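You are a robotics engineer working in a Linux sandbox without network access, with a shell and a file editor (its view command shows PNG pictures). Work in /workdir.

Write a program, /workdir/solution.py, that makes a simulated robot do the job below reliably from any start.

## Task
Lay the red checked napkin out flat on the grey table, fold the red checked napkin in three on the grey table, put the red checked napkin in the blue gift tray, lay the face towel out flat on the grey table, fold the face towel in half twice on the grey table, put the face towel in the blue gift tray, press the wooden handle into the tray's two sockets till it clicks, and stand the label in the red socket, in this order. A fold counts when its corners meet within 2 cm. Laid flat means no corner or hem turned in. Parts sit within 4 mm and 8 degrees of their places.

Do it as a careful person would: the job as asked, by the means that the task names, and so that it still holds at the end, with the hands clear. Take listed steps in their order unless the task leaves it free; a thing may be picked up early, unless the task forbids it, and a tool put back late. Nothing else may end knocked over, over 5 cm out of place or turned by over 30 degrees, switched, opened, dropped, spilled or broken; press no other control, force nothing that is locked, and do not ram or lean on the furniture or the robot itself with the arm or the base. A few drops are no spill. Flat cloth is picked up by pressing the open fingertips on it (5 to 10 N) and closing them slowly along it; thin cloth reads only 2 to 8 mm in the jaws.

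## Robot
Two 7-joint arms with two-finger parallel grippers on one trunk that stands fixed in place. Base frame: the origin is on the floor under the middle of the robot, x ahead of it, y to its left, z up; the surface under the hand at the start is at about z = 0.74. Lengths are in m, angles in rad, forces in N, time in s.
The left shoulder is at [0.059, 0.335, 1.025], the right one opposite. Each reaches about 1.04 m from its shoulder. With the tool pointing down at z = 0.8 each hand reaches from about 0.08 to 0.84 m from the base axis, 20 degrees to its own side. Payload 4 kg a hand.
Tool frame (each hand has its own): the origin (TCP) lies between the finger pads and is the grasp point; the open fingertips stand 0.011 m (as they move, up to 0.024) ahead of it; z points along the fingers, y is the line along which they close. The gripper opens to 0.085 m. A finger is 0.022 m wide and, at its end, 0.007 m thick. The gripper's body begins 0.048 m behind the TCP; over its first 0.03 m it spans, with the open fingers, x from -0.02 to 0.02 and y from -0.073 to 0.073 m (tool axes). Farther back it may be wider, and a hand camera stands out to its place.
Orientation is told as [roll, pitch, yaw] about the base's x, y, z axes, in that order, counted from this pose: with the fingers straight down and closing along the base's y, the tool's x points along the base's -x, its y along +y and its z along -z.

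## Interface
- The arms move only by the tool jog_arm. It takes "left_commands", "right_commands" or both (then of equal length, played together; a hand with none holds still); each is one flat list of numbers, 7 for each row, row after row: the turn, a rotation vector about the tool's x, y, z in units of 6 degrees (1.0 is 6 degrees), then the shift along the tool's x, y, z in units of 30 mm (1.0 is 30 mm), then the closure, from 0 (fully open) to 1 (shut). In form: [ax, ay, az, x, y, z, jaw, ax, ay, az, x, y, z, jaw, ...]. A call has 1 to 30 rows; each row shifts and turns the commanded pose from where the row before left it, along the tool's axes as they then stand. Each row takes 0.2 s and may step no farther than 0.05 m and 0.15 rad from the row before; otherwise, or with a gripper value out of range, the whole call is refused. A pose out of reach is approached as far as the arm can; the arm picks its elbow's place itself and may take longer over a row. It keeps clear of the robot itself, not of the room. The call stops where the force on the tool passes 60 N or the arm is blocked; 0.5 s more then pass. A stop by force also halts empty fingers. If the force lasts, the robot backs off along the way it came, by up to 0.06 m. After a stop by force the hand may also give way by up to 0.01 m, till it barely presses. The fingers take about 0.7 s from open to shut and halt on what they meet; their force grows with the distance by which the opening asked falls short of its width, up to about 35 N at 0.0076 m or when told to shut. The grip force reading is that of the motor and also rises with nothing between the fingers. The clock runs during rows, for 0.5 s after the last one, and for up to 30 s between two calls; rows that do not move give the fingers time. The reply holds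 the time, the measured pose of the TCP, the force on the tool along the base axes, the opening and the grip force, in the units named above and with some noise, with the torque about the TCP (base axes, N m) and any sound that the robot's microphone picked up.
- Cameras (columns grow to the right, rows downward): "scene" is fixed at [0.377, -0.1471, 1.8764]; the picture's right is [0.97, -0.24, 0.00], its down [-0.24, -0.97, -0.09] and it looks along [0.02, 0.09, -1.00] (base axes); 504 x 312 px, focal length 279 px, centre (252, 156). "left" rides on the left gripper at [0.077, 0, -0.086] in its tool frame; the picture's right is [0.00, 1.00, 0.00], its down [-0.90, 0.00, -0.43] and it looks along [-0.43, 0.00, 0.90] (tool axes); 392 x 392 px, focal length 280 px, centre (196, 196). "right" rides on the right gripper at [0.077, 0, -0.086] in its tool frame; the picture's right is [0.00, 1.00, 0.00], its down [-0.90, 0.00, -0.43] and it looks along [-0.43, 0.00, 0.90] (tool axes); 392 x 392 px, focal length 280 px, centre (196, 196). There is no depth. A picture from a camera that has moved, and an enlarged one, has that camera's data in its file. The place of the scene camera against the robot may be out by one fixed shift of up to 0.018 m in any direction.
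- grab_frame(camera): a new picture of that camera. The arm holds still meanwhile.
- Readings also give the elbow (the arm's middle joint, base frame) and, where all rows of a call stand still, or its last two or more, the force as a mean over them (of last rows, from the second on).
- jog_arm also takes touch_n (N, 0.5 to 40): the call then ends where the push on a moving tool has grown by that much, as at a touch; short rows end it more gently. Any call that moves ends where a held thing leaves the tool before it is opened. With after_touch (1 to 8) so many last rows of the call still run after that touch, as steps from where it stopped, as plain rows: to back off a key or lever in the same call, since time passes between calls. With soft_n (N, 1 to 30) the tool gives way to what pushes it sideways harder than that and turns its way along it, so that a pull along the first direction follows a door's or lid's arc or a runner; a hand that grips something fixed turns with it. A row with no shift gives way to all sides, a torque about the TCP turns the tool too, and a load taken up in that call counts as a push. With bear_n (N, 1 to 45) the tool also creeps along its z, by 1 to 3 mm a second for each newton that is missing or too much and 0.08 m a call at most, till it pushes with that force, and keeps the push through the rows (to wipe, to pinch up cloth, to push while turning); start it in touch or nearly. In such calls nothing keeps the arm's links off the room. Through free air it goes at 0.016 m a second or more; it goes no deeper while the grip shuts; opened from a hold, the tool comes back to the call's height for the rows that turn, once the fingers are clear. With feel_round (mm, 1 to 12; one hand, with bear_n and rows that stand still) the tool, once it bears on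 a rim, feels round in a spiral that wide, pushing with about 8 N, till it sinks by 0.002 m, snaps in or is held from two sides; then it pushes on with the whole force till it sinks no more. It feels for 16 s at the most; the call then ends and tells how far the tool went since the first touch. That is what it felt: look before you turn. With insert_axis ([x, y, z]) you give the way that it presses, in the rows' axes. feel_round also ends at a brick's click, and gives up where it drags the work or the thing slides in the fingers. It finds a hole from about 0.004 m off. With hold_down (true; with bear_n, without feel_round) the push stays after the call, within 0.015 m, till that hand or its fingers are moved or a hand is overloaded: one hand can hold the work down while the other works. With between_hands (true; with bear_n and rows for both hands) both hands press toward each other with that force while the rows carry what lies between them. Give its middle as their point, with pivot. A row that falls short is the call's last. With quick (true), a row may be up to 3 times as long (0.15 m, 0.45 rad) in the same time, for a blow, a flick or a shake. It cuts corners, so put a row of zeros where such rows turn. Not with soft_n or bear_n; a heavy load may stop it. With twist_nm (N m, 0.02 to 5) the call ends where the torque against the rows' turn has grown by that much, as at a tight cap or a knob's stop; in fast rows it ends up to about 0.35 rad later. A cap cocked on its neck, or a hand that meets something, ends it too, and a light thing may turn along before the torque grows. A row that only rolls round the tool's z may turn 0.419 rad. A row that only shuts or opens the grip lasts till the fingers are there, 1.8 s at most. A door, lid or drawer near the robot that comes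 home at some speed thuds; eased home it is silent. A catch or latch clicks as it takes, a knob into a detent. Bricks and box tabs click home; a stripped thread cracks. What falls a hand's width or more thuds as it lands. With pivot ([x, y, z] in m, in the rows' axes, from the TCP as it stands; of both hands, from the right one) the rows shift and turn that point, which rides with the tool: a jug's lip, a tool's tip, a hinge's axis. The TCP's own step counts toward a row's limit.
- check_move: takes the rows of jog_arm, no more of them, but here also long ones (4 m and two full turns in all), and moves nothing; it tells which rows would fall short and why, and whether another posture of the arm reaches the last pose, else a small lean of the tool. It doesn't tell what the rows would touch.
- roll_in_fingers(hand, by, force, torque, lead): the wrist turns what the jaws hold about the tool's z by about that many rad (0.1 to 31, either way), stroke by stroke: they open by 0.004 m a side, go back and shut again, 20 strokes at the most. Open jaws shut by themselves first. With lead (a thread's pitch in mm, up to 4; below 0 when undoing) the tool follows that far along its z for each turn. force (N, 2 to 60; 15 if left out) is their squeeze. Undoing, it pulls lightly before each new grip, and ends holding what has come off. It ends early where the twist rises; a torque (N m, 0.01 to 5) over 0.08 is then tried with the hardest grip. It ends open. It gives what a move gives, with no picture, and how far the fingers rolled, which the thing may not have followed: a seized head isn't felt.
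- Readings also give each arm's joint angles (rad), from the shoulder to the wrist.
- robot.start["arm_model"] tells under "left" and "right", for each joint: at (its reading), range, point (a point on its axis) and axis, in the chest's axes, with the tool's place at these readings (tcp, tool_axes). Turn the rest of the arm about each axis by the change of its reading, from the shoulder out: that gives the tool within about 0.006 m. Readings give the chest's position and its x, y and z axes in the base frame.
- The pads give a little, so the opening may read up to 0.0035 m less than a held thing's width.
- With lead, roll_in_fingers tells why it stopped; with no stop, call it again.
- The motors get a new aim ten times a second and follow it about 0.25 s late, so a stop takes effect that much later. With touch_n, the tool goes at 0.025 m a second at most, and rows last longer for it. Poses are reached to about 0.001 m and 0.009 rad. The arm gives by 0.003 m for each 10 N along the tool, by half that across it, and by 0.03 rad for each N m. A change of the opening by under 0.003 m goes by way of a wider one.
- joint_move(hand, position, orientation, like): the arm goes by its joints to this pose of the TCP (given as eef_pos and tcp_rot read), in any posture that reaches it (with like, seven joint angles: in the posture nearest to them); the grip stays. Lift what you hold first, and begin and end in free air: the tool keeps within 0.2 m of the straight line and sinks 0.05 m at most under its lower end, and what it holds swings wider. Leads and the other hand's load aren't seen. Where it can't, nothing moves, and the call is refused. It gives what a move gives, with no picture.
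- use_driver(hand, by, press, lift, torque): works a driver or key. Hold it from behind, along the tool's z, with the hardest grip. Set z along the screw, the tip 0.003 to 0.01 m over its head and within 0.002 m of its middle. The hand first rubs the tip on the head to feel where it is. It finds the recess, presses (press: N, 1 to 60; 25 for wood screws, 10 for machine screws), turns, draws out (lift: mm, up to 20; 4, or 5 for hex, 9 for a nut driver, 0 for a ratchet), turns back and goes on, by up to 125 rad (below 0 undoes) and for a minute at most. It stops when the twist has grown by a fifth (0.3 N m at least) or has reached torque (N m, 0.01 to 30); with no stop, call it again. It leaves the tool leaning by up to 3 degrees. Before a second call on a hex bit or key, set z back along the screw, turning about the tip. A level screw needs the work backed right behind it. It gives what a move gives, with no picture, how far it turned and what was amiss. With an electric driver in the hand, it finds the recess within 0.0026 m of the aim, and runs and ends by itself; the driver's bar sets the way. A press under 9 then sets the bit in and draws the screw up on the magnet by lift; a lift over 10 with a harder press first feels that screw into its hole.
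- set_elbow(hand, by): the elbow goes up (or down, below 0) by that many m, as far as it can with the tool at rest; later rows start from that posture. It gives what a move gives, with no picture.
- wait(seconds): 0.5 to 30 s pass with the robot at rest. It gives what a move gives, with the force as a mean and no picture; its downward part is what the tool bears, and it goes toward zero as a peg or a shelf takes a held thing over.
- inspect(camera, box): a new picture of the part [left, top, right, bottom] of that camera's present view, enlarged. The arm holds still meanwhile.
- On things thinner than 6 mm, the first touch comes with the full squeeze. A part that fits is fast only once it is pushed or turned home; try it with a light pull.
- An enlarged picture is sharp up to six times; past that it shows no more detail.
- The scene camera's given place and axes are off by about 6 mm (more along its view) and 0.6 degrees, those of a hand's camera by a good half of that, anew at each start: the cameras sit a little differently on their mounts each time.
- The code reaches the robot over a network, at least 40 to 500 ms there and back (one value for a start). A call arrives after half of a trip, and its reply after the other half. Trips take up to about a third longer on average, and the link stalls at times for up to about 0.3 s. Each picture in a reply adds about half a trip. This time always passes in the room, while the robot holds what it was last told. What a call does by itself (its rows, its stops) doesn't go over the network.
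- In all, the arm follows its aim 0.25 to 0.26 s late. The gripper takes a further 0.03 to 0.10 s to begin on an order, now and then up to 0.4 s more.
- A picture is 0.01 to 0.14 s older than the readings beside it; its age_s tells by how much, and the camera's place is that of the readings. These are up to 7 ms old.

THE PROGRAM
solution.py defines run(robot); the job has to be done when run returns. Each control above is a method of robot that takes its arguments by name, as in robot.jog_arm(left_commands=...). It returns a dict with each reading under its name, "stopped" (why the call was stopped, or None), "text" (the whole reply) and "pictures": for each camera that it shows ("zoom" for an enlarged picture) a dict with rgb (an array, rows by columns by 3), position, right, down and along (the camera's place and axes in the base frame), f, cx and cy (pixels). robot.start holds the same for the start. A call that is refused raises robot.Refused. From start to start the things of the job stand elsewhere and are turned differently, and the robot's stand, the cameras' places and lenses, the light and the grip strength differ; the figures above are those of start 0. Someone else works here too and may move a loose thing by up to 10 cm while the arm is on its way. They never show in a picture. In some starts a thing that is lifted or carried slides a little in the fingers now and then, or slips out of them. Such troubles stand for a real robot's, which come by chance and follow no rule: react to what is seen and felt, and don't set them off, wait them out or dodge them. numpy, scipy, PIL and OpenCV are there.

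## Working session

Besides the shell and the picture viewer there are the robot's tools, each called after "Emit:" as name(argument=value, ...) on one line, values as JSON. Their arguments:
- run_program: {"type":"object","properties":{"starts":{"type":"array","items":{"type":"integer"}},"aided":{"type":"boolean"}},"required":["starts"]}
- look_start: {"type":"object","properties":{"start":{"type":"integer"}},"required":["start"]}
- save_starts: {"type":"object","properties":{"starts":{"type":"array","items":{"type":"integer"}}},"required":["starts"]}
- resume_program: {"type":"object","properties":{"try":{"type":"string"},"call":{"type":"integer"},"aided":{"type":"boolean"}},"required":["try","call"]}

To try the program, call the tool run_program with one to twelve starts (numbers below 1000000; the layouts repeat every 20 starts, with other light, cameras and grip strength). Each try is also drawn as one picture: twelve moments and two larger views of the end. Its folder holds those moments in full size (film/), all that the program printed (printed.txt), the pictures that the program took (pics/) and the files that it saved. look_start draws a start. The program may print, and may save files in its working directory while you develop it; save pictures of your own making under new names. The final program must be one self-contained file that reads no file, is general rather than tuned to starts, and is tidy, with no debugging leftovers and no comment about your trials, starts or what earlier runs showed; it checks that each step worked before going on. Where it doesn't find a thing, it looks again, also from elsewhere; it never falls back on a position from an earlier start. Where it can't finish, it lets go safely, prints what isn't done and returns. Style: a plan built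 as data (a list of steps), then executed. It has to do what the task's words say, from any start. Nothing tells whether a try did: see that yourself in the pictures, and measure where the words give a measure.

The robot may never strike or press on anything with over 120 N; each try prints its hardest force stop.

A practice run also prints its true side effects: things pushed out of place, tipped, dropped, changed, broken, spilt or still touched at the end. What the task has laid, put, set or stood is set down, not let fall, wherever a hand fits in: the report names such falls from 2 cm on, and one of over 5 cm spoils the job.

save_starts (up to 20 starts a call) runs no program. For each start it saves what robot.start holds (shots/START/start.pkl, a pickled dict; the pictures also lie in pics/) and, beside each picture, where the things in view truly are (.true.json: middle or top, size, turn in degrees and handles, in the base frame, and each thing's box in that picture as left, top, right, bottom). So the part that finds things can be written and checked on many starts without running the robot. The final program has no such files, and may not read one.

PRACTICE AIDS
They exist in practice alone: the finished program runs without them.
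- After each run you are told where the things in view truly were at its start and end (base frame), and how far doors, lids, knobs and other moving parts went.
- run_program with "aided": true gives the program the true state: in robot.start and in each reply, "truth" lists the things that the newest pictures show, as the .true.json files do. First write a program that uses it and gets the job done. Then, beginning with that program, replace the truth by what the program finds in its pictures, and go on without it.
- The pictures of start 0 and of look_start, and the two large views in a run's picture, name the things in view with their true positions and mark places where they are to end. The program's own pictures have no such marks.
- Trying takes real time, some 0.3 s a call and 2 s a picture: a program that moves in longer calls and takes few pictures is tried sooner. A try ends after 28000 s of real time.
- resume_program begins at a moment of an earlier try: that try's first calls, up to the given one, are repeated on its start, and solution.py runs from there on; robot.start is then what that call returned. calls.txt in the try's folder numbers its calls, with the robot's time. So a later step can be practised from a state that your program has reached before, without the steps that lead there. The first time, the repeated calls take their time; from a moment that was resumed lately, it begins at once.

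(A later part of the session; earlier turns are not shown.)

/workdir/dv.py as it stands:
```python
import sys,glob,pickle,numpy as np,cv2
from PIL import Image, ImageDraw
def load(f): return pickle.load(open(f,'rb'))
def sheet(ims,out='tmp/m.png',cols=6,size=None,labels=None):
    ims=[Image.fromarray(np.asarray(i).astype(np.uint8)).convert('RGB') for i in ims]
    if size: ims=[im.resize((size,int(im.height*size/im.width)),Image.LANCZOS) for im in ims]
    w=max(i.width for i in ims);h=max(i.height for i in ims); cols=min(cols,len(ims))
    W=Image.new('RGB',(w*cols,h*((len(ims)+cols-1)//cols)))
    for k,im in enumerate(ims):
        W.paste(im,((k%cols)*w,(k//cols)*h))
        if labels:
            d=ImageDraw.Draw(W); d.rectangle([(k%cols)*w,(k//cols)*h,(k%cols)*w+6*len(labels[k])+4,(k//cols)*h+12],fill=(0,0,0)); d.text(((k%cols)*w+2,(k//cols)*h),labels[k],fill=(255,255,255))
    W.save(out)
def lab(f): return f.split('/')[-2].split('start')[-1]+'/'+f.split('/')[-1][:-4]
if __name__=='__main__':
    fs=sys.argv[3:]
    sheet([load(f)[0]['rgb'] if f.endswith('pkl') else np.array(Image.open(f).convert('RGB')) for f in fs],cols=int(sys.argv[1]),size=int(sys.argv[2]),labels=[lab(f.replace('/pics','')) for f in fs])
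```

Emit:
run_program(starts=[0,1,2,3,4,5,6,7,8,9,10,11], aided=true)

```text
start 0: the program ran to its end; ended at 253 s after 145 calls; force stops 0; side effects: none; picture: runs/019_start0/film.png
truly, at the start (base frame, m): red checked napkin middle [0.412, 0.218, 0.767]; grey table top [0.605, -0.1, 0.74], turned -90.0 degrees; blue gift tray top [0.5, -0.415, 0.743], turned -90.0 degrees; face towel middle [0.636, 0.221, 0.76]; label middle [0.584, 0.062, 0.79], turned -76.0 degrees; tray handle middle [0.62, -0.093, 0.819], turned -76.0 degrees; woven table mat middle [0.394, 0.215, 0.741], turned -89.0 degrees; woven table mat middle [0.631, 0.247, 0.741], turned -86.0 degrees; trimmings holder middle [0.617, -0.069, 0.752], turned -76.0 degrees; gift tray middle [0.492, -0.415, 0.769], turned -90.0 degrees
truly, at the end (base frame, m): red checked napkin middle [0.412, 0.218, 0.767]; grey table top [0.605, -0.1, 0.74], turned -90.0 degrees; blue gift tray top [0.5, -0.415, 0.743], turned -90.0 degrees; face towel middle [0.53, -0.373, 0.761]; label middle [0.764, 0.042, 0.79], turned -89.0 degrees; tray handle middle [0.763, -0.116, 0.818], turned -89.0 degrees; gift tray middle [0.492, -0.415, 0.769], turned -90.0 degrees; woven table mat middle [0.394, 0.215, 0.741], turned -89.0 degrees; woven table mat middle [0.63, 0.25, 0.741], turned -86.0 degrees

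start 1: the program ran to its end; ended at 140 s after 77 calls; force stops 0; side effects: none; picture: runs/019_start1/film.png
truly, at the start (base frame, m): red checked napkin middle [0.41, 0.22, 0.767]; grey table top [0.605, -0.1, 0.74], turned -90.0 degrees; blue gift tray top [0.5, -0.415, 0.743], turned -90.0 degrees; face towel middle [0.636, 0.224, 0.761]; label middle [0.631, 0.026, 0.79], turned -80.0 degrees; tray handle middle [0.655, -0.131, 0.819], turned -80.0 degrees; woven table mat middle [0.403, 0.22, 0.741], turned -96.0 degrees; woven table mat middle [0.625, 0.217, 0.741], turned -93.0 degrees; gift tray middle [0.492, -0.415, 0.769], turned -90.0 degrees; trimmings holder middle [0.654, -0.107, 0.752], turned -80.0 degrees
truly, at the end (base frame, m): red checked napkin middle [0.41, 0.22, 0.767]; grey table top [0.605, -0.1, 0.74], turned -90.0 degrees; blue gift tray top [0.5, -0.415, 0.743], turned -90.0 degrees; face towel middle [0.495, -0.408, 0.756]; label middle [0.766, 0.027, 0.79], turned -89.0 degrees; tray handle middle [0.763, -0.131, 0.818], turned -90.0 degrees; gift tray middle [0.492, -0.415, 0.769], turned -90.0 degrees; woven table mat middle [0.403, 0.22, 0.741], turned -96.0 degrees; woven table mat middle [0.625, 0.217, 0.741], turned -93.0 degrees

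start 2: the program ran to its end; ended at 267 s after 154 calls; force stops 0; side effects: none; picture: runs/019_start2/film.png
truly, at the start (base frame, m): red checked napkin middle [0.416, 0.217, 0.766]; grey table top [0.605, -0.1, 0.74], turned -90.0 degrees; blue gift tray top [0.5, -0.415, 0.743], turned -90.0 degrees; face towel middle [0.637, 0.221, 0.759]; label middle [0.664, 0.01, 0.79], turned -66.0 degrees; tray handle middle [0.725, -0.136, 0.819], turned -66.0 degrees; gift tray middle [0.492, -0.415, 0.769], turned -90.0 degrees; woven table mat middle [0.387, 0.156, 0.741], turned -88.0 degrees; trimmings holder middle [0.719, -0.113, 0.752], turned -66.0 degrees; woven table mat middle [0.649, 0.163, 0.741], turned -98.0 degrees
truly, at the end (base frame, m): red checked napkin middle [0.416, 0.217, 0.766]; grey table top [0.605, -0.1, 0.74], turned -90.0 degrees; blue gift tray top [0.5, -0.415, 0.743], turned -90.0 degrees; face towel middle [0.458, -0.361, 0.766]; label middle [0.753, 0.032, 0.79], turned -82.0 degrees; tray handle middle [0.771, -0.124, 0.818], turned -83.0 degrees; gift tray middle [0.492, -0.415, 0.769], turned -90.0 degrees; woven table mat middle [0.387, 0.156, 0.741], turned -88.0 degrees

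start 3: the program ran to its end; ended at 144 s after 72 calls; force stops 0; side effects: none; picture: runs/019_start3/film.png
truly, at the start (base frame, m): red checked napkin middle [0.412, 0.22, 0.768]; grey table top [0.605, -0.1, 0.74], turned -90.0 degrees; blue gift tray top [0.5, -0.415, 0.743], turned -90.0 degrees; face towel middle [0.638, 0.22, 0.76]; label middle [0.722, 0.054, 0.79], turned -98.0 degrees; tray handle middle [0.698, -0.103, 0.819], turned -98.0 degrees; woven table mat middle [0.624, 0.253, 0.741], turned -88.0 degrees; woven table mat middle [0.396, 0.236, 0.741], turned -95.0 degrees; trimmings holder middle [0.704, -0.079, 0.752], turned -98.0 degrees; gift tray middle [0.492, -0.415, 0.769], turned -90.0 degrees
truly, at the end (base frame, m): red checked napkin middle [0.412, 0.22, 0.768]; grey table top [0.605, -0.1, 0.74], turned -90.0 degrees; blue gift tray top [0.5, -0.415, 0.743], turned -90.0 degrees; face towel middle [0.491, -0.412, 0.758]; label middle [0.767, 0.039, 0.79], turned -90.0 degrees; tray handle middle [0.764, -0.119, 0.818], turned -90.0 degrees; gift tray middle [0.492, -0.415, 0.769], turned -90.0 degrees; woven table mat middle [0.396, 0.236, 0.741], turned -95.0 degrees; woven table mat middle [0.623, 0.254, 0.741], turned -88.0 degrees

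start 4: the program ran to its end; ended at 257 s after 129 calls; force stops 0; side effects: none; picture: runs/019_start4/film.png
truly, at the start (base frame, m): red checked napkin middle [0.412, 0.219, 0.768]; grey table top [0.605, -0.1, 0.74], turned -90.0 degrees; blue gift tray top [0.5, -0.415, 0.743], turned -90.0 degrees; face towel middle [0.636, 0.223, 0.76]; label middle [0.588, 0.031, 0.79], turned -76.0 degrees; tray handle middle [0.623, -0.124, 0.819], turned -76.0 degrees; trimmings holder middle [0.62, -0.1, 0.752], turned -76.0 degrees; gift tray middle [0.492, -0.415, 0.769], turned -90.0 degrees; woven table mat middle [0.398, 0.238, 0.741], turned -82.0 degrees; woven table mat middle [0.648, 0.201, 0.741], turned -81.0 degrees
truly, at the end (base frame, m): red checked napkin middle [0.472, -0.112, 0.743]; grey table top [0.605, -0.1, 0.74], turned -90.0 degrees; blue gift tray top [0.5, -0.415, 0.743], turned -90.0 degrees; face towel middle [0.636, 0.223, 0.76]; label middle [0.765, 0.031, 0.79], turned -90.0 degrees; tray handle middle [0.762, -0.127, 0.818], turned -90.0 degrees; woven table mat middle [0.398, 0.238, 0.741], turned -82.0 degrees

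start 5: the program ran to its end; ended at 469 s after 203 calls; force stops 0; side effects: none; picture: runs/019_start5/film.png
truly, at the start (base frame, m): red checked napkin middle [0.413, 0.225, 0.768]; grey table top [0.605, -0.1, 0.74], turned -90.0 degrees; blue gift tray top [0.5, -0.415, 0.743], turned -90.0 degrees; face towel middle [0.636, 0.222, 0.76]; label middle [0.663, 0.043, 0.79], turned -114.0 degrees; tray handle middle [0.597, -0.102, 0.819], turned -114.0 degrees; trimmings holder middle [0.609, -0.081, 0.752], turned -114.0 degrees; gift tray middle [0.492, -0.415, 0.769], turned -90.0 degrees; woven table mat middle [0.383, 0.155, 0.741], turned -89.0 degrees; woven table mat middle [0.595, 0.257, 0.741], turned -91.0 degrees
truly, at the end (base frame, m): red checked napkin middle [0.423, -0.082, 0.751]; grey table top [0.605, -0.1, 0.74], turned -90.0 degrees; blue gift tray top [0.5, -0.415, 0.743], turned -90.0 degrees; face towel middle [0.624, 0.212, 0.759]; label middle [0.767, 0.021, 0.79], turned -90.0 degrees; tray handle middle [0.763, -0.137, 0.818], turned -90.0 degrees; woven table mat middle [0.578, 0.242, 0.741], turned -90.0 degrees; woven table mat middle [0.38, 0.153, 0.741], turned -89.0 degrees

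start 6: the program ran to its end; ended at 455 s after 207 calls; force stops 0; side effects: none; picture: runs/019_start6/film.png
truly, at the start (base frame, m): red checked napkin middle [0.411, 0.219, 0.767]; grey table top [0.605, -0.1, 0.74], turned -90.0 degrees; blue gift tray top [0.5, -0.415, 0.743], turned -90.0 degrees; face towel middle [0.637, 0.22, 0.759]; label middle [0.555, 0.065, 0.79], turned -82.0 degrees; tray handle middle [0.575, -0.092, 0.819], turned -82.0 degrees; woven table mat middle [0.396, 0.118, 0.741], turned -82.0 degrees; trimmings holder middle [0.575, -0.068, 0.752], turned -82.0 degrees; gift tray middle [0.492, -0.415, 0.769], turned -90.0 degrees; woven table mat middle [0.654, 0.216, 0.741], turned -93.0 degrees
truly, at the end (base frame, m): red checked napkin middle [0.418, -0.108, 0.749]; grey table top [0.605, -0.1, 0.74], turned -90.0 degrees; blue gift tray top [0.5, -0.415, 0.743], turned -90.0 degrees; face towel middle [0.637, 0.22, 0.759]; label middle [0.765, 0.032, 0.79], turned -90.0 degrees; tray handle middle [0.769, -0.126, 0.819], turned -90.0 degrees; woven table mat middle [0.397, 0.117, 0.741], turned -82.0 degrees

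start 7: the program ran to its end; ended at 447 s after 212 calls; force stops 0; side effects: none; picture: runs/019_start7/film.png
truly, at the start (base frame, m): red checked napkin middle [0.401, 0.225, 0.764]; grey table top [0.605, -0.1, 0.74], turned -90.0 degrees; blue gift tray top [0.5, -0.415, 0.743], turned -90.0 degrees; face towel middle [0.636, 0.224, 0.762]; label middle [0.648, 0.065, 0.79], turned -92.0 degrees; tray handle middle [0.638, -0.094, 0.819], turned -92.0 degrees; trimmings holder middle [0.642, -0.07, 0.752], turned -92.0 degrees; woven table mat middle [0.387, 0.127, 0.741], turned -90.0 degrees; gift tray middle [0.492, -0.415, 0.769], turned -90.0 degrees; woven table mat middle [0.651, 0.221, 0.741], turned -98.0 degrees
truly, at the end (base frame, m): red checked napkin middle [0.483, -0.115, 0.747]; grey table top [0.605, -0.1, 0.74], turned -90.0 degrees; blue gift tray top [0.5, -0.415, 0.743], turned -90.0 degrees; face towel middle [0.636, 0.224, 0.762]; label middle [0.765, 0.06, 0.79], turned -91.0 degrees; tray handle middle [0.766, -0.097, 0.819], turned -91.0 degrees; woven table mat middle [0.379, 0.152, 0.741], turned -95.0 degrees; woven table mat middle [0.651, 0.221, 0.741], turned -98.0 degrees

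start 8: the program ran to its end; ended at 328 s after 169 calls; force stops 0; side effects: none; picture: runs/019_start8/film.png
truly, at the start (base frame, m): red checked napkin middle [0.41, 0.219, 0.767]; grey table top [0.605, -0.1, 0.74], turned -90.0 degrees; blue gift tray top [0.5, -0.415, 0.743], turned -90.0 degrees; face towel middle [0.633, 0.223, 0.759]; label middle [0.602, 0.057, 0.79], turned -70.0 degrees; tray handle middle [0.654, -0.093, 0.819], turned -70.0 degrees; woven table mat middle [0.401, 0.2, 0.741], turned -88.0 degrees; gift tray middle [0.492, -0.415, 0.769], turned -90.0 degrees; woven table mat middle [0.661, 0.234, 0.741], turned -92.0 degrees; trimmings holder middle [0.649, -0.069, 0.752], turned -70.0 degrees
truly, at the end (base frame, m): red checked napkin middle [0.476, -0.122, 0.743]; grey table top [0.605, -0.1, 0.74], turned -90.0 degrees; blue gift tray top [0.5, -0.415, 0.743], turned -90.0 degrees; face towel middle [0.633, 0.223, 0.759]; label middle [0.764, 0.048, 0.79], turned -89.0 degrees; tray handle middle [0.762, -0.109, 0.818], turned -89.0 degrees; woven table mat middle [0.401, 0.2, 0.741], turned -88.0 degrees; woven table mat middle [0.661, 0.234, 0.741], turned -92.0 degrees

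start 9: the program ran to its end; ended at 439 s after 191 calls; force stops 0; side effects: none; picture: runs/019_start9/film.png
truly, at the start (base frame, m): red checked napkin middle [0.409, 0.225, 0.765]; grey table top [0.605, -0.1, 0.74], turned -90.0 degrees; blue gift tray top [0.5, -0.415, 0.743], turned -90.0 degrees; face towel middle [0.636, 0.224, 0.762]; label middle [0.52, 0.059, 0.79], turned -75.0 degrees; tray handle middle [0.559, -0.095, 0.819], turned -75.0 degrees; woven table mat middle [0.403, 0.247, 0.741], turned -97.0 degrees; woven table mat middle [0.633, 0.237, 0.741], turned -92.0 degrees; trimmings holder middle [0.556, -0.071, 0.752], turned -75.0 degrees; gift tray middle [0.492, -0.415, 0.769], turned -90.0 degrees; woven caddy middle [0.84, 0.39, 0.795], turned -86.0 degrees
truly, at the end (base frame, m): red checked napkin middle [0.471, 0.058, 0.752]; grey table top [0.605, -0.1, 0.74], turned -90.0 degrees; blue gift tray top [0.5, -0.415, 0.743], turned -90.0 degrees; face towel middle [0.636, 0.224, 0.762]; label middle [0.765, 0.036, 0.79], turned -90.0 degrees; tray handle middle [0.762, -0.121, 0.818], turned -90.0 degrees; woven table mat middle [0.403, 0.248, 0.741], turned -97.0 degrees; woven table mat middle [0.633, 0.237, 0.741], turned -92.0 degrees

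start 10: the program ran to its end; ended at 426 s after 220 calls; force stops 0; side effects: none; picture: runs/019_start10/film.png
truly, at the start (base frame, m): red checked napkin middle [0.405, 0.227, 0.764]; grey table top [0.605, -0.1, 0.74], turned -90.0 degrees; blue gift tray top [0.5, -0.415, 0.743], turned -90.0 degrees; face towel middle [0.636, 0.223, 0.759]; label middle [0.565, 0.017, 0.79], turned -86.0 degrees; tray handle middle [0.572, -0.142, 0.819], turned -86.0 degrees; woven table mat middle [0.389, 0.226, 0.741], turned -94.0 degrees; trimmings holder middle [0.573, -0.117, 0.752], turned -86.0 degrees; woven table mat middle [0.643, 0.23, 0.741], turned -81.0 degrees; gift tray middle [0.492, -0.415, 0.769], turned -90.0 degrees
truly, at the end (base frame, m): red checked napkin middle [0.511, -0.215, 0.749]; grey table top [0.605, -0.1, 0.74], turned -90.0 degrees; blue gift tray top [0.5, -0.415, 0.743], turned -90.0 degrees; face towel middle [0.636, 0.223, 0.759]; label middle [0.767, 0.023, 0.79], turned -90.0 degrees; tray handle middle [0.764, -0.134, 0.818], turned -90.0 degrees; woven table mat middle [0.388, 0.227, 0.741], turned -93.0 degrees; woven table mat middle [0.643, 0.23, 0.741], turned -81.0 degrees

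start 11: the program ran to its end; ended at 435 s after 214 calls; force stops 0; side effects: none; picture: runs/019_start11/film.png
truly, at the start (base frame, m): red checked napkin middle [0.412, 0.22, 0.769]; grey table top [0.605, -0.1, 0.74], turned -90.0 degrees; blue gift tray top [0.5, -0.415, 0.743], turned -90.0 degrees; face towel middle [0.636, 0.224, 0.762]; label middle [0.628, 0.027, 0.79], turned -95.0 degrees; tray handle middle [0.611, -0.131, 0.819], turned -95.0 degrees; woven table mat middle [0.393, 0.189, 0.741], turned -97.0 degrees; gift tray middle [0.492, -0.415, 0.769], turned -90.0 degrees; woven table mat middle [0.618, 0.228, 0.741], turned -86.0 degrees; trimmings holder middle [0.616, -0.107, 0.752], turned -95.0 degrees
truly, at the end (base frame, m): red checked napkin middle [0.457, -0.084, 0.745]; grey table top [0.605, -0.1, 0.74], turned -90.0 degrees; blue gift tray top [0.5, -0.415, 0.743], turned -90.0 degrees; face towel middle [0.636, 0.224, 0.762]; label middle [0.767, 0.036, 0.79], turned -90.0 degrees; tray handle middle [0.765, -0.121, 0.818], turned -90.0 degrees; woven table mat middle [0.382, 0.193, 0.741], turned -100.0 degrees; woven table mat middle [0.618, 0.228, 0.741], turned -86.0 degrees
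```

```bash
cd /workdir && cat grid.py summ.py && python3 grid.py 019 9 200 0 1 2 3 && for k in 0 1 2 3; do echo == $k; grep -E "area|true|lifted|pinch|#|STOP|CRASH|Error|fold" runs/019_start$k/log.txt | cut -c1-230 | sed -e 's/err \[[^]]*\]//' | tail -22; done
```

```text
import glob,sys,numpy as np
from PIL import Image
from dv import sheet
ims=[];labs=[]; cols=int(sys.argv[2]); size=int(sys.argv[3])
for k in sys.argv[4:]:
    fs=sorted(glob.glob(f'runs/{sys.argv[1]}_start{k}/o_*.png'))[-cols:]
    for f in fs+[None]*(cols-len(fs)):
        W=Image.new('RGB',(390,390))
        if f: W.paste(Image.open(f),(0,0))
        ims.append(np.array(W)); labs.append(f'{k} '+f[-7:-4] if f else '')
sheet(ims,'tmp/m.png',cols,size,labs)
import sys,re,glob
for d in sorted(glob.glob(f'runs/{sys.argv[1]}_start*'),key=lambda d:int(d.split('start')[1])):
    if sys.argv[2:] and d.split('start')[1] not in sys.argv[2:]: continue
    out=[]
    for l in open(d+'/log.txt'):
        m=re.match(r'\s*\d+ (lifted|hang|down|probed) (l|r).*open ([0-9.]*)',l)
        if m:
            if m[1] in('lifted','probed') or float(m[3])<0.0007: out.append(m[1][0].replace('l','')+m[2]+'%.0f'%(float(m[3])*1e4))
        elif 'STOP' in l: out.append('SLIP' if 'held thing' in l else 'REACH' if 'out of reach' in l else 'STOP')
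        elif ' area ' in l: out.append('A%.0f |'%(float(l.split()[2])*1e4))
        elif ' slid l' in l: out.append('slide')
        elif l[6:].startswith('fold'): out.append('FOLD')
        elif l[6:].startswith('probe '): out.append(l[12:].strip().replace(' ',''))
        elif l[6:].startswith('#'): out.append(l[6:].strip())
    print(d.split('start')[1],' '.join(out))
== 0
  601 true (-1 1 z3) (2 -1 z3) (8 20 z5) (44 3 z7) [[0.617, -0.251, 0.743], [0.613, 0.025, 0.743], [0.359, 0.019, 0.745], [0.387, -0.247, 0.747]] top 0.755
  601 # wipe [0.3741, -0.2292] 0.0372 True True
  630 area 0.0742 len [0.2763, 0.2751, 0.2738, 0.2768] fault [0.0385, 0.0385, 0.0031, 0.0206] mid [0.4819, -0.1105] True
  630 true (-1 1 z3) (2 -1 z3) (8 20 z5) (45 4 z7) [[0.617, -0.251, 0.743], [0.613, 0.025, 0.743], [0.359, 0.019, 0.745], [0.388, -0.246, 0.747]] top 0.755
  630 fold (array([0.33853178, 0.02678559]), array([ 0.3433296 , -0.24950189])) (0.03, 0.009, 7, 0) [[0.36, 0.01, 0.77, 1.59, 0.0, -0.0], [0.37, -0.24, 0.77, -1.55, 0.0, 0.0]]
  636 pinch (0.03, 0.009, 7, 0) 0
  664 lifted left t 198.8 p [0.383, 0.012, 0.775, 1.585, 0.002, 0.007]  F [0.3, 0.2, 0.6] open 0.0046 q [0.9, 0.7, 0.1, 1.8, -0.2, 0.6, 0.9]  
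  664 lifted right t 198.8 p [0.384, -0.237, 0.779, -1.554, 0.002, 0.0]  F [0.3, -0.3, -0.2] open 0.0 q [0.0, 0.6, -0.4, 2.2, 0.5, 0.4, 0.8]  
  671 pinch (0.034, 0.009, 7, 0) 1
  698 lifted right t 205.3 p [0.392, -0.235, 0.778, -1.553, 0.002, 0.0]  F [-1.3, 0.5, -0.6] open 0.0025 q [0.0, 0.6, -0.4, 2.2, 0.5, 0.4, 0.8]  
  735 area 0.0385 len [0.2767, 0.1392, 0.277, 0.1363] fault [0.004, 0.0086, 0.0086, 0.004] mid [0.5393, -0.112] True
  736 true (-0 139 264 13 z22) (-0 136 -1 277 z15) (133 3 1 276 z14) (137 2 275 1 z3) [[0.616, -0.235, 0.762], [0.599, 0.029, 0.755], [0.466, 0.024, 0.754], [0.479, -0.25, 0.743]] top 0.762
  736 fold (array([ 0.47735653, -0.25138382]), array([ 0.6164729 , -0.24804801])) (0.045, -0.006, 8, 0) None
  739 area 0.0384 len [0.2768, 0.1385, 0.2775, 0.1365] fault [0.0036, 0.0088, 0.0087, 0.0036] mid [0.5387, -0.1117] True
  739 true (-1 139 264 13 z22) (-0 137 -0 278 z15) (133 3 1 275 z14) (137 2 275 1 z3) [[0.616, -0.235, 0.762], [0.599, 0.029, 0.755], [0.466, 0.024, 0.754], [0.479, -0.25, 0.743]] top 0.762
  742 pinch (0.05, -0.008, 8, 0.13) 0
  761 lifted right t 226.4 p [0.546, -0.21, 0.776, 0.014, -0.004, 0.124]  F [-0.5, -1.0, -0.4] open 0.0068 q [-0.3, 0.9, -0.8, 1.7, 0.7, 0.8, 2.4]  
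  781 pinch (0.054000000000000006, -0.008, 8, 0.13) 1
  800 lifted right t 237.6 p [0.547, -0.2, 0.775, 0.014, 0.0, 0.128]  F [-0.3, -0.4, 0.4] open 0.0077 q [-0.3, 0.9, -0.8, 1.7, 0.7, 0.8, 2.4]  
  801 #held [[0.605, -0.223, 0.776], [0.6, 0.026, 0.755], [0.466, 0.021, 0.754], [0.505, -0.245, 0.757]] top 0.781
  854 area 0.033 len [0.1511, 0.2851, 0.0901, 0.2654] fault [0.0133, 0.0133, 0.0043, 0.011] mid [0.5337, -0.3747] True
  854 true (22 260 97 -5 z32) (49 214 -4 105 z77) (256 3 -2 150 z7) (278 6 140 10 z7) [[0.67, -0.347, 0.772], [0.58, -0.279, 0.817], [0.392, -0.376, 0.747], [0.464, -0.499, 0.747]] top 0.823
== 1
  125 lifted right t 36.8 p [0.697, 0.149, 0.777, -2.721, 0.3, -0.002]  F [0.6, -0.5, -0.2] open 0.0037 q [0.7, 1.3, -0.0, 0.5, 0.1, 1.0, -0.3]  
  218 area 0.0754 len [0.2785, 0.2748, 0.2747, 0.2699] fault [0.005, 0.0123, 0.0123, 0.0036] mid [0.554, -0.1024] True
  219 true (14 -0 z3) (-2 3 z3) (-2 1 z9) (2 2 z3) [[0.695, -0.222, 0.743], [0.688, 0.036, 0.743], [0.417, 0.034, 0.749], [0.423, -0.244, 0.743]] top 0.753
  254 area 0.0777 len [0.2784, 0.2778, 0.2777, 0.2789] fault [0.0021, 0.0065, 0.0065, 0.0033] mid [0.4763, -0.1074] True
  254 true (6 2 z3) (2 1 z3) (-2 -1 z8) (-0 1 z3) [[0.614, -0.239, 0.743], [0.613, 0.032, 0.743], [0.336, 0.032, 0.748], [0.338, -0.247, 0.743]] top 0.749
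  255 fold (array([0.33661381, 0.03011365]), array([ 0.33850319, -0.24832437])) (0.03, 0.009, 7, 0) [[0.36, 0.02, 0.77, 1.58, 0.0, -0.0], [0.36, -0.23, 0.77, -1.56, 0.0, 0.0]]
  258 pinch (0.03, 0.009, 7, 0) 0
  283 lifted left t 84.4 p [0.378, 0.017, 0.777, 1.58, -0.004, -0.001]  F [-0.4, -0.4, 0.0] open 0.0038 q [0.5, 0.7, -0.4, 1.8, 0.4, 0.6, 0.4]  
  283 lifted right t 84.4 p [0.381, -0.235, 0.776, -1.564, 0.003, -0.007]  F [-1.0, 0.2, 0.0] open 0.0041 q [0.0, 0.6, -0.3, 2.2, 0.4, 0.4, 0.9]  
  328 area 0.0391 len [0.2744, 0.1398, 0.2797, 0.14] fault [0.002, 0.005, 0.0055, 0.0055] mid [0.533, -0.1054] True
  328 true (5 135 278 1 z6) (5 135 -0 280 z5) (143 -3 -0 274 z12) (143 -3 272 2 z16) [[0.6, -0.242, 0.746], [0.597, 0.036, 0.745], [0.459, 0.03, 0.752], [0.462, -0.242, 0.756]] top 0.756
  328 fold (array([ 0.46497488, -0.24441557]), array([ 0.60472648, -0.24345432])) (0.045, -0.006, 8, 0.13) [[0.47, -0.23, 0.76, 0.01, -0.45, 0.13], [0.59, -0.23, 0.77, 0.01, 0.15, 0.13]]
  334 pinch (0.045, -0.006, 8, 0.13) 0
  366 lifted left t 105.5 p [0.474, -0.203, 0.774, 0.012, -0.449, 0.131]  F [0.1, 1.2, 0.5] open 0.0098 q [0.9, 1.2, -0.6, 1.0, 1.1, 1.2, 1.5]  
  366 lifted right t 105.5 p [0.593, -0.204, 0.775, 0.007, 0.149, 0.126]  F [-0.6, -0.5, 1.4] open 0.0068 q [-0.2, 1.1, -0.8, 1.3, 0.6, 1.1, 2.6]  
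  405 area 0.0199 len [0.1374, 0.1404, 0.1462, 0.1388] fault [0.0051, 0.0051, 0.0051, 0.0051] mid [0.5326, -0.0401] True
  405 true (3 137 137 9 z10) (5 134 0 146 z21) (142 -3 9 128 z28) (142 -2 132 5 z20) [[0.6, -0.104, 0.75], [0.596, 0.033, 0.761], [0.459, 0.02, 0.768], [0.461, -0.103, 0.76]] top 0.776
  409 pinch (0.05, -0.008, 8, 0.13) 0
  444 lifted right t 123.8 p [0.532, -0.066, 0.78, -0.04, -0.004, 0.131]  F [0.9, -0.2, 2.3] open 0.0099 q [0.1, 0.9, -0.7, 1.6, 0.6, 0.8, 2.2]  
  446 #held [[0.581, -0.094, 0.761], [0.601, 0.036, 0.761], [0.464, 0.029, 0.767], [0.473, -0.088, 0.769]] top 0.787
  520 area 0.0202 len [0.1355, 0.158, 0.1419, 0.1338] fault [0.0075, 0.0092, 0.0092, 0.0014] mid [0.4983, -0.4091] True
  520 true (14 143 140 0 z9) (1 132 2 138 z10) (132 1 -2 138 z16) (156 -1 126 9 z13) [[0.565, -0.476, 0.749], [0.561, -0.338, 0.75], [0.43, -0.34, 0.756], [0.421, -0.469, 0.753]] top 0.776
== 2
  534 area 0.0764 len [0.2804, 0.2725, 0.2713, 0.2807] fault [0.0038, 0.0072, 0.0072, 0.0029] mid [0.5484, -0.1082] True
  534 true (1 1 z3) (4 9 z8) (2 1 z5) (1 -0 z4) [[0.686, -0.247, 0.743], [0.683, 0.016, 0.748], [0.417, 0.036, 0.745], [0.408, -0.243, 0.744]] top 0.754
  535 fold (array([ 0.68733137, -0.24818654]), array([0.68696761, 0.02432389])) (0.03, 0.009, 7, 0) None
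  538 area 0.0763 len [0.2801, 0.2724, 0.2713, 0.2807] fault [0.0037, 0.0074, 0.0074, 0.0031] mid [0.5485, -0.108] True
  538 true (1 1 z3) (4 9 z8) (2 1 z5) (1 -0 z4) [[0.686, -0.247, 0.743], [0.683, 0.016, 0.748], [0.417, 0.036, 0.745], [0.408, -0.243, 0.744]] top 0.754
  538 fold (array([ 0.40725138, -0.24249751]), array([ 0.68726802, -0.24784668])) (0.045, -0.006, 8, 0) [[0.42, -0.23, 0.77, -0.02, 0.0, 0.0], [0.67, -0.23, 0.77, -0.02, 0.0, 0.0]]
  544 pinch (0.045, -0.006, 8, 0) 0
  569 lifted left t 189.2 p [0.42, -0.2, 0.773, -0.017, 0.0, -0.002]  F [0.7, -1.0, 0.5] open 0.0044 q [0.8, 1.1, -0.6, 1.0, 0.6, 1.1, 1.9]  
  569 lifted right t 189.2 p [0.673, -0.205, 0.774, -0.016, -0.002, 0.0]  F [-0.4, 0.1, 1.0] open 0.0059 q [-0.1, 1.2, -0.8, 1.1, 0.8, 1.2, 2.5]  
  601 pinch (0.049, -0.006, 8, 0) 1
  625 lifted left t 200.7 p [0.422, -0.196, 0.772, -0.018, 0.002, -0.007]  F [-0.2, -0.2, -1.4] open 0.0054 q [0.7, 1.1, -0.6, 1.0, 0.6, 1.1, 1.9]  
  648 pinch (0.053000000000000005, -0.006, 8, 0) 2
  680 lifted left t 212.1 p [0.422, -0.19, 0.77, -0.021, 0.004, -0.002]  F [0.5, -0.6, 0.0] open 0.0043 q [0.7, 1.1, -0.6, 1.0, 0.6, 1.1, 1.9]  
  714 area 0.074 len [0.2722, 0.278, 0.2674, 0.2737] fault [0.0088, 0.0088, 0.0103, 0.0103] mid [0.5492, -0.1092] True
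  714 true (3 3 z3) (7 11 z8) (3 0 z5) (6 3 z4) [[0.687, -0.24, 0.743], [0.679, 0.014, 0.748], [0.412, 0.024, 0.745], [0.418, -0.242, 0.744]] top 0.754
  720 pinch (0.05, -0.008, 8, 0.25) 0
  735 lifted right t 237.1 p [0.55, -0.201, 0.777, -3.133, -0.002, -0.246]  F [0.7, -0.1, 1.0] open 0.0069 q [-0.1, 0.8, -0.3, 1.7, -0.1, 0.7, -0.0]  
  751 pinch (0.054000000000000006, -0.008, 8, 0.25) 1
  762 lifted right t 248.6 p [0.551, -0.197, 0.776, -3.135, 0.007, -0.249]  F [-0.1, 0.3, 0.9] open 0.006 q [-0.0, 0.8, -0.3, 1.7, -0.1, 0.6, -0.0]  
  764 #held [[0.664, -0.246, 0.743], [0.679, 0.014, 0.748], [0.412, 0.024, 0.745], [0.431, -0.25, 0.743]] top 0.767
  821 area 0.027 len [0.1696, 0.1131, 0.1696, 0.1085] fault [0.0023, 0.0384, 0.0364, 0.0264] mid [0.4566, -0.3569] True
  821 true [[0.565, -0.399, 0.756], [0.458, -0.247, 0.762], [0.328, -0.36, 0.804], [0.56, -0.458, 0.756]] top 0.81
== 3
   73 lifted right t 30.3 p [0.696, 0.147, 0.774, -2.841, 0.455, 0.0]  F [0.1, -0.1, 0.8] open 0.0046 q [0.8, 1.2, 0.2, 0.9, 0.1, 0.7, -0.5]  
  179 area 0.0747 len [0.2776, 0.2738, 0.2765, 0.2638] fault [0.0041, 0.0085, 0.0085, 0.0057] mid [0.5651, -0.1071] True
  179 true (6 2 z3) (-4 6 z3) (-0 2 z10) (1 2 z3) [[0.7, -0.239, 0.743], [0.701, 0.025, 0.743], [0.435, 0.033, 0.75], [0.43, -0.243, 0.743]] top 0.753
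  217 area 0.0773 len [0.2781, 0.2775, 0.2764, 0.277] fault [0.0023, 0.006, 0.006, 0.0034] mid [0.4753, -0.109] True
  217 true (3 2 z3) (-1 3 z3) (-2 0 z9) (-1 2 z3) [[0.614, -0.244, 0.743], [0.614, 0.027, 0.743], [0.336, 0.031, 0.749], [0.338, -0.247, 0.743]] top 0.749
  217 fold (array([0.33568056, 0.02933135]), array([ 0.33868315, -0.24873825])) (0.03, 0.009, 7, 0) [[0.36, 0.02, 0.77, 1.58, 0.0, -0.0], [0.36, -0.23, 0.77, -1.56, 0.0, 0.0]]
  223 pinch (0.03, 0.009, 7, 0) 0
  247 lifted left t 82.0 p [0.377, 0.017, 0.777, 1.581, 0.002, 0.004]  F [-0.5, -0.2, -0.1] open 0.0042 q [0.5, 0.7, -0.4, 1.8, 0.4, 0.6, 0.4]  
  247 lifted right t 82.0 p [0.379, -0.234, 0.777, -1.56, -0.002, -0.004]  F [0.5, -0.6, 0.5] open 0.0042 q [0.1, 0.6, -0.3, 2.2, 0.4, 0.4, 0.9]  
  288 area 0.0389 len [0.276, 0.1419, 0.2742, 0.1388] fault [0.0034, 0.0034, 0.0031, 0.0032] mid [0.5267, -0.1077] True
  288 true (2 139 274 0 z7) (2 137 -1 275 z8) (135 4 1 275 z15) (139 2 275 1 z15) [[0.598, -0.242, 0.747], [0.591, 0.033, 0.748], [0.458, 0.028, 0.755], [0.461, -0.246, 0.755]] top 0.756
  288 fold (array([ 0.45864452, -0.24748776]), array([ 0.60041118, -0.24226111])) (0.045, -0.006, 8, 0.13) [[0.46, -0.23, 0.76, 0.04, -0.45, 0.13], [0.58, -0.23, 0.77, -3.1, 0.3, -0.13]]
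  298 pinch (0.045, -0.006, 8, 0.13) 0
  330 lifted left t 104.6 p [0.466, -0.204, 0.773, 0.038, -0.449, 0.134]  F [0.9, -0.3, 1.0] open 0.0059 q [0.9, 1.2, -0.5, 1.0, 1.0, 1.2, 1.4]  
  330 lifted right t 104.6 p [0.579, -0.202, 0.776, -3.112, 0.297, -0.136]  F [-0.3, -0.2, -0.3] open 0.0078 q [0.1, 0.7, -0.1, 1.9, -0.1, 0.2, -0.0]  
  384 area 0.0207 len [0.1416, 0.1556, 0.1361, 0.1425] fault [0.004, 0.0076, 0.0076, 0.004] mid [0.5257, -0.0301] True
  384 true (4 132 -1 156 z9) (138 -2 6 137 z28) (141 1 139 4 z11) (4 137 152 4 z22) [[0.594, 0.046, 0.749], [0.459, 0.04, 0.768], [0.451, -0.093, 0.751], [0.587, -0.107, 0.762]] top 0.773
  388 pinch (0.05, -0.008, 8, 0.25) 0
  424 lifted right t 126.3 p [0.523, -0.063, 0.779, -0.097, 0.0, 0.246]  F [1.0, 0.2, 1.3] open 0.0112 q [0.1, 0.9, -0.5, 1.7, 0.3, 0.6, 2.4]  
  426 #held [[0.6, 0.047, 0.748], [0.465, 0.05, 0.766], [0.461, -0.079, 0.761], [0.573, -0.093, 0.769]] top 0.783
  510 area 0.0198 len [0.1344, 0.1574, 0.1409, 0.1283] fault [0.0069, 0.0078, 0.0078, 0.0016] mid [0.4987, -0.4134] True
  511 true (1 154 133 7 z21) (0 127 3 136 z31) (131 -3 -1 135 z21) (153 2 126 7 z20) [[0.576, -0.473, 0.761], [0.561, -0.344, 0.771], [0.43, -0.346, 0.761], [0.423, -0.474, 0.76]] top 0.782
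```

View /workdir/tmp/m.png

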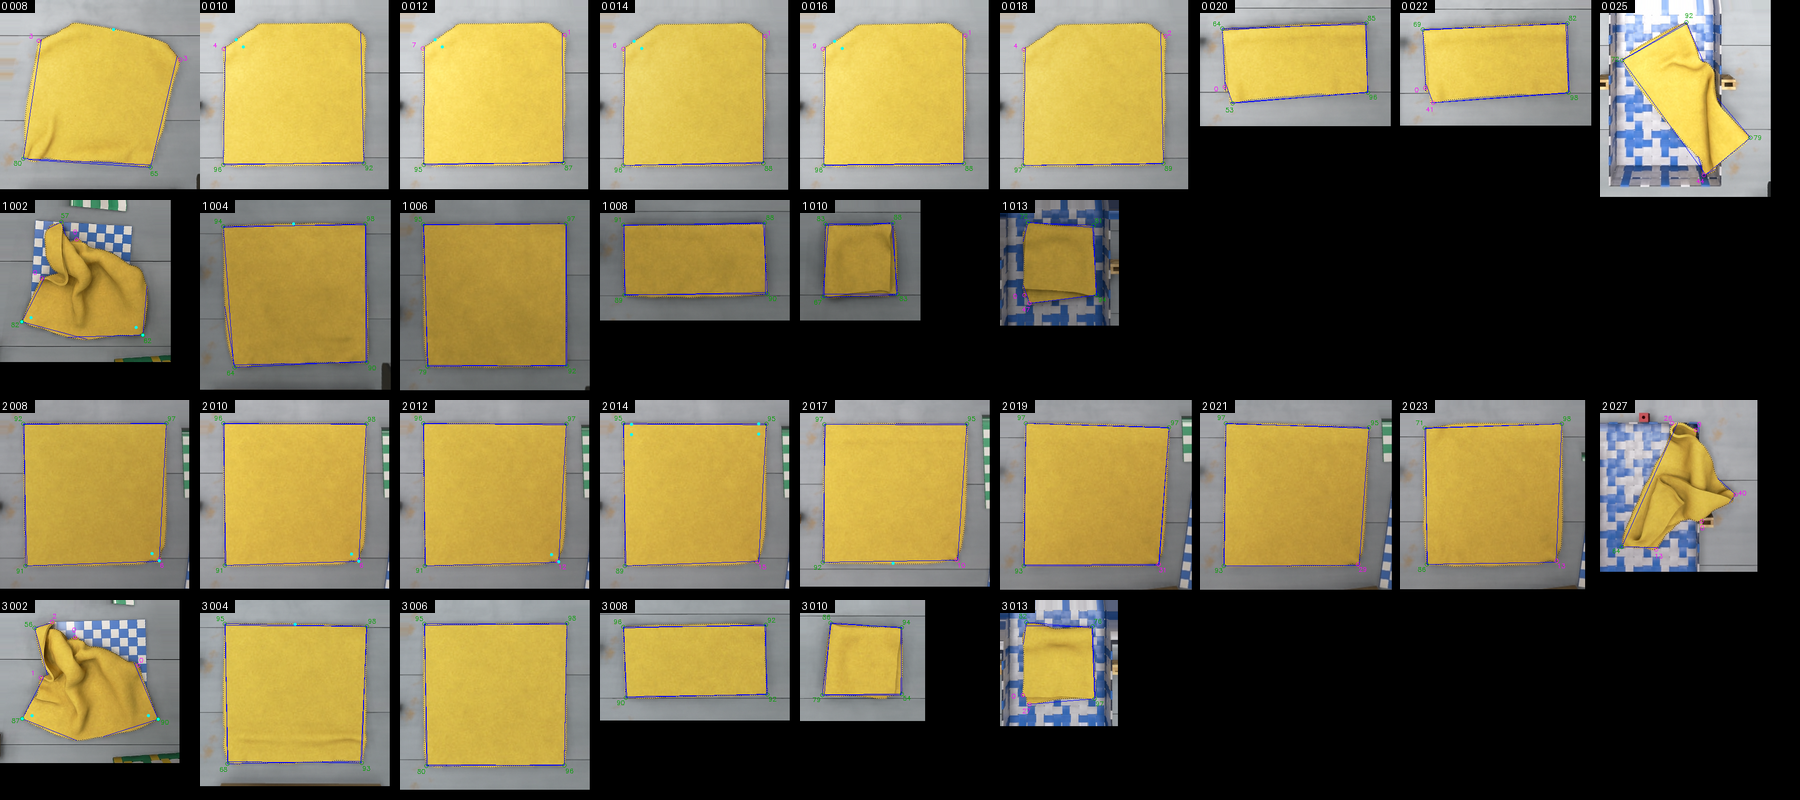

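```bash
cd /workdir && python3 grid.py 019 13 145 4 5 6 7 8 9 10 11 && python3 summ.py 019 4 5 6 7 8 9 10 11 | sed -e 's/#held[^#]*top [0-9.]*//g'
```

```text
4 A130 | l13 A301 | l16 r20 A481 | l23 r24 A615 | A614 | A614 | l20 r22 A659 | A660 | A660 | l20 r20 A648 | A648 | A649 | l28 r25 A624 | #gave up
5 A141 | l17 A196 | l22 A212 | l28 A210 | r21 A275 | l19 r19 A599 | REACH l19 r23 A500 | REACH l16 r21 STOP A234 | r26 A250 | l45 r32 A221 | l28 A335 | r23 A349 | l19 r15 A295 | #gave up
6 A135 | l0 l0 l0 A122 | l30 A243 | l22 A286 | l21 r20 A241 | REACH l15 r24 REACH A324 | l28 r34 A248 | r22 A179 | l26 A219 | l23 A263 | l23 A303 | r20 A390 | l20 r22 A355 | #gave up
7 A134 | l20 A238 | l16 A362 | l21 r17 A260 | l18 r19 A664 | slide A689 | # wipe [0.3492, 0.0082] 0.0193 True True A690 | # wipe [0.3491, 0.0112] 0.02 True True A690 | # wipe [0.3491, 0.0109] 0.02 True True A682 | # wipe [0.3271, 0.027] 0.0158 True True A628 | slide A693 | REACH l1 r0 l16 r0 r25 A519 | l19 r15 A672 | FOLD l20 r20 A257 | #long (0.045, -0.006, 8, 0.08) l94 r76  A243 | #nogrip ends #long (0.04, 0.007, 12, 0) l73 r28  A239 |
8 A131 | l31 A181 | l14 A315 | l19 r0 r1 r0 A308 | r17 A271 | r19 A282 | l36 r20 A368 | l20 r15 A341 | l19 r20 A634 | A634 | A634 | l20 r18 A631 | A631 | #gave up
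9 A131 | l17 A201 | l25 A216 | l23 A201 | l21 A307 | l13 r20 A288 | l33 r25 A479 | REACH l23 r26 STOP STOP A214 | l20 A198 | l29 A211 | l26 A238 | l14 A201 | l23 A218 | #gave up
10 A161 | l25 A188 | l20 A238 | l22 r24 A366 | l20 r15 A567 | l21 r24 A457 | l28 r17 A469 | l26 r14 A448 | l42 r26 A343 | l22 r21 A547 | l14 r21 A559 | l23 r15 A335 | l19 r18 SLIP A283 | #gave up
11 A148 | l25 A215 | l21 r18 A313 | l8 r17 A168 | r26 A158 | l76 A221 | r23 A263 | l21 r31 A258 | l18 r0 r19 A342 | r20 A348 | l14 r13 A407 | l22 r22 A547 | l21 r20 A564 | #gave up
```

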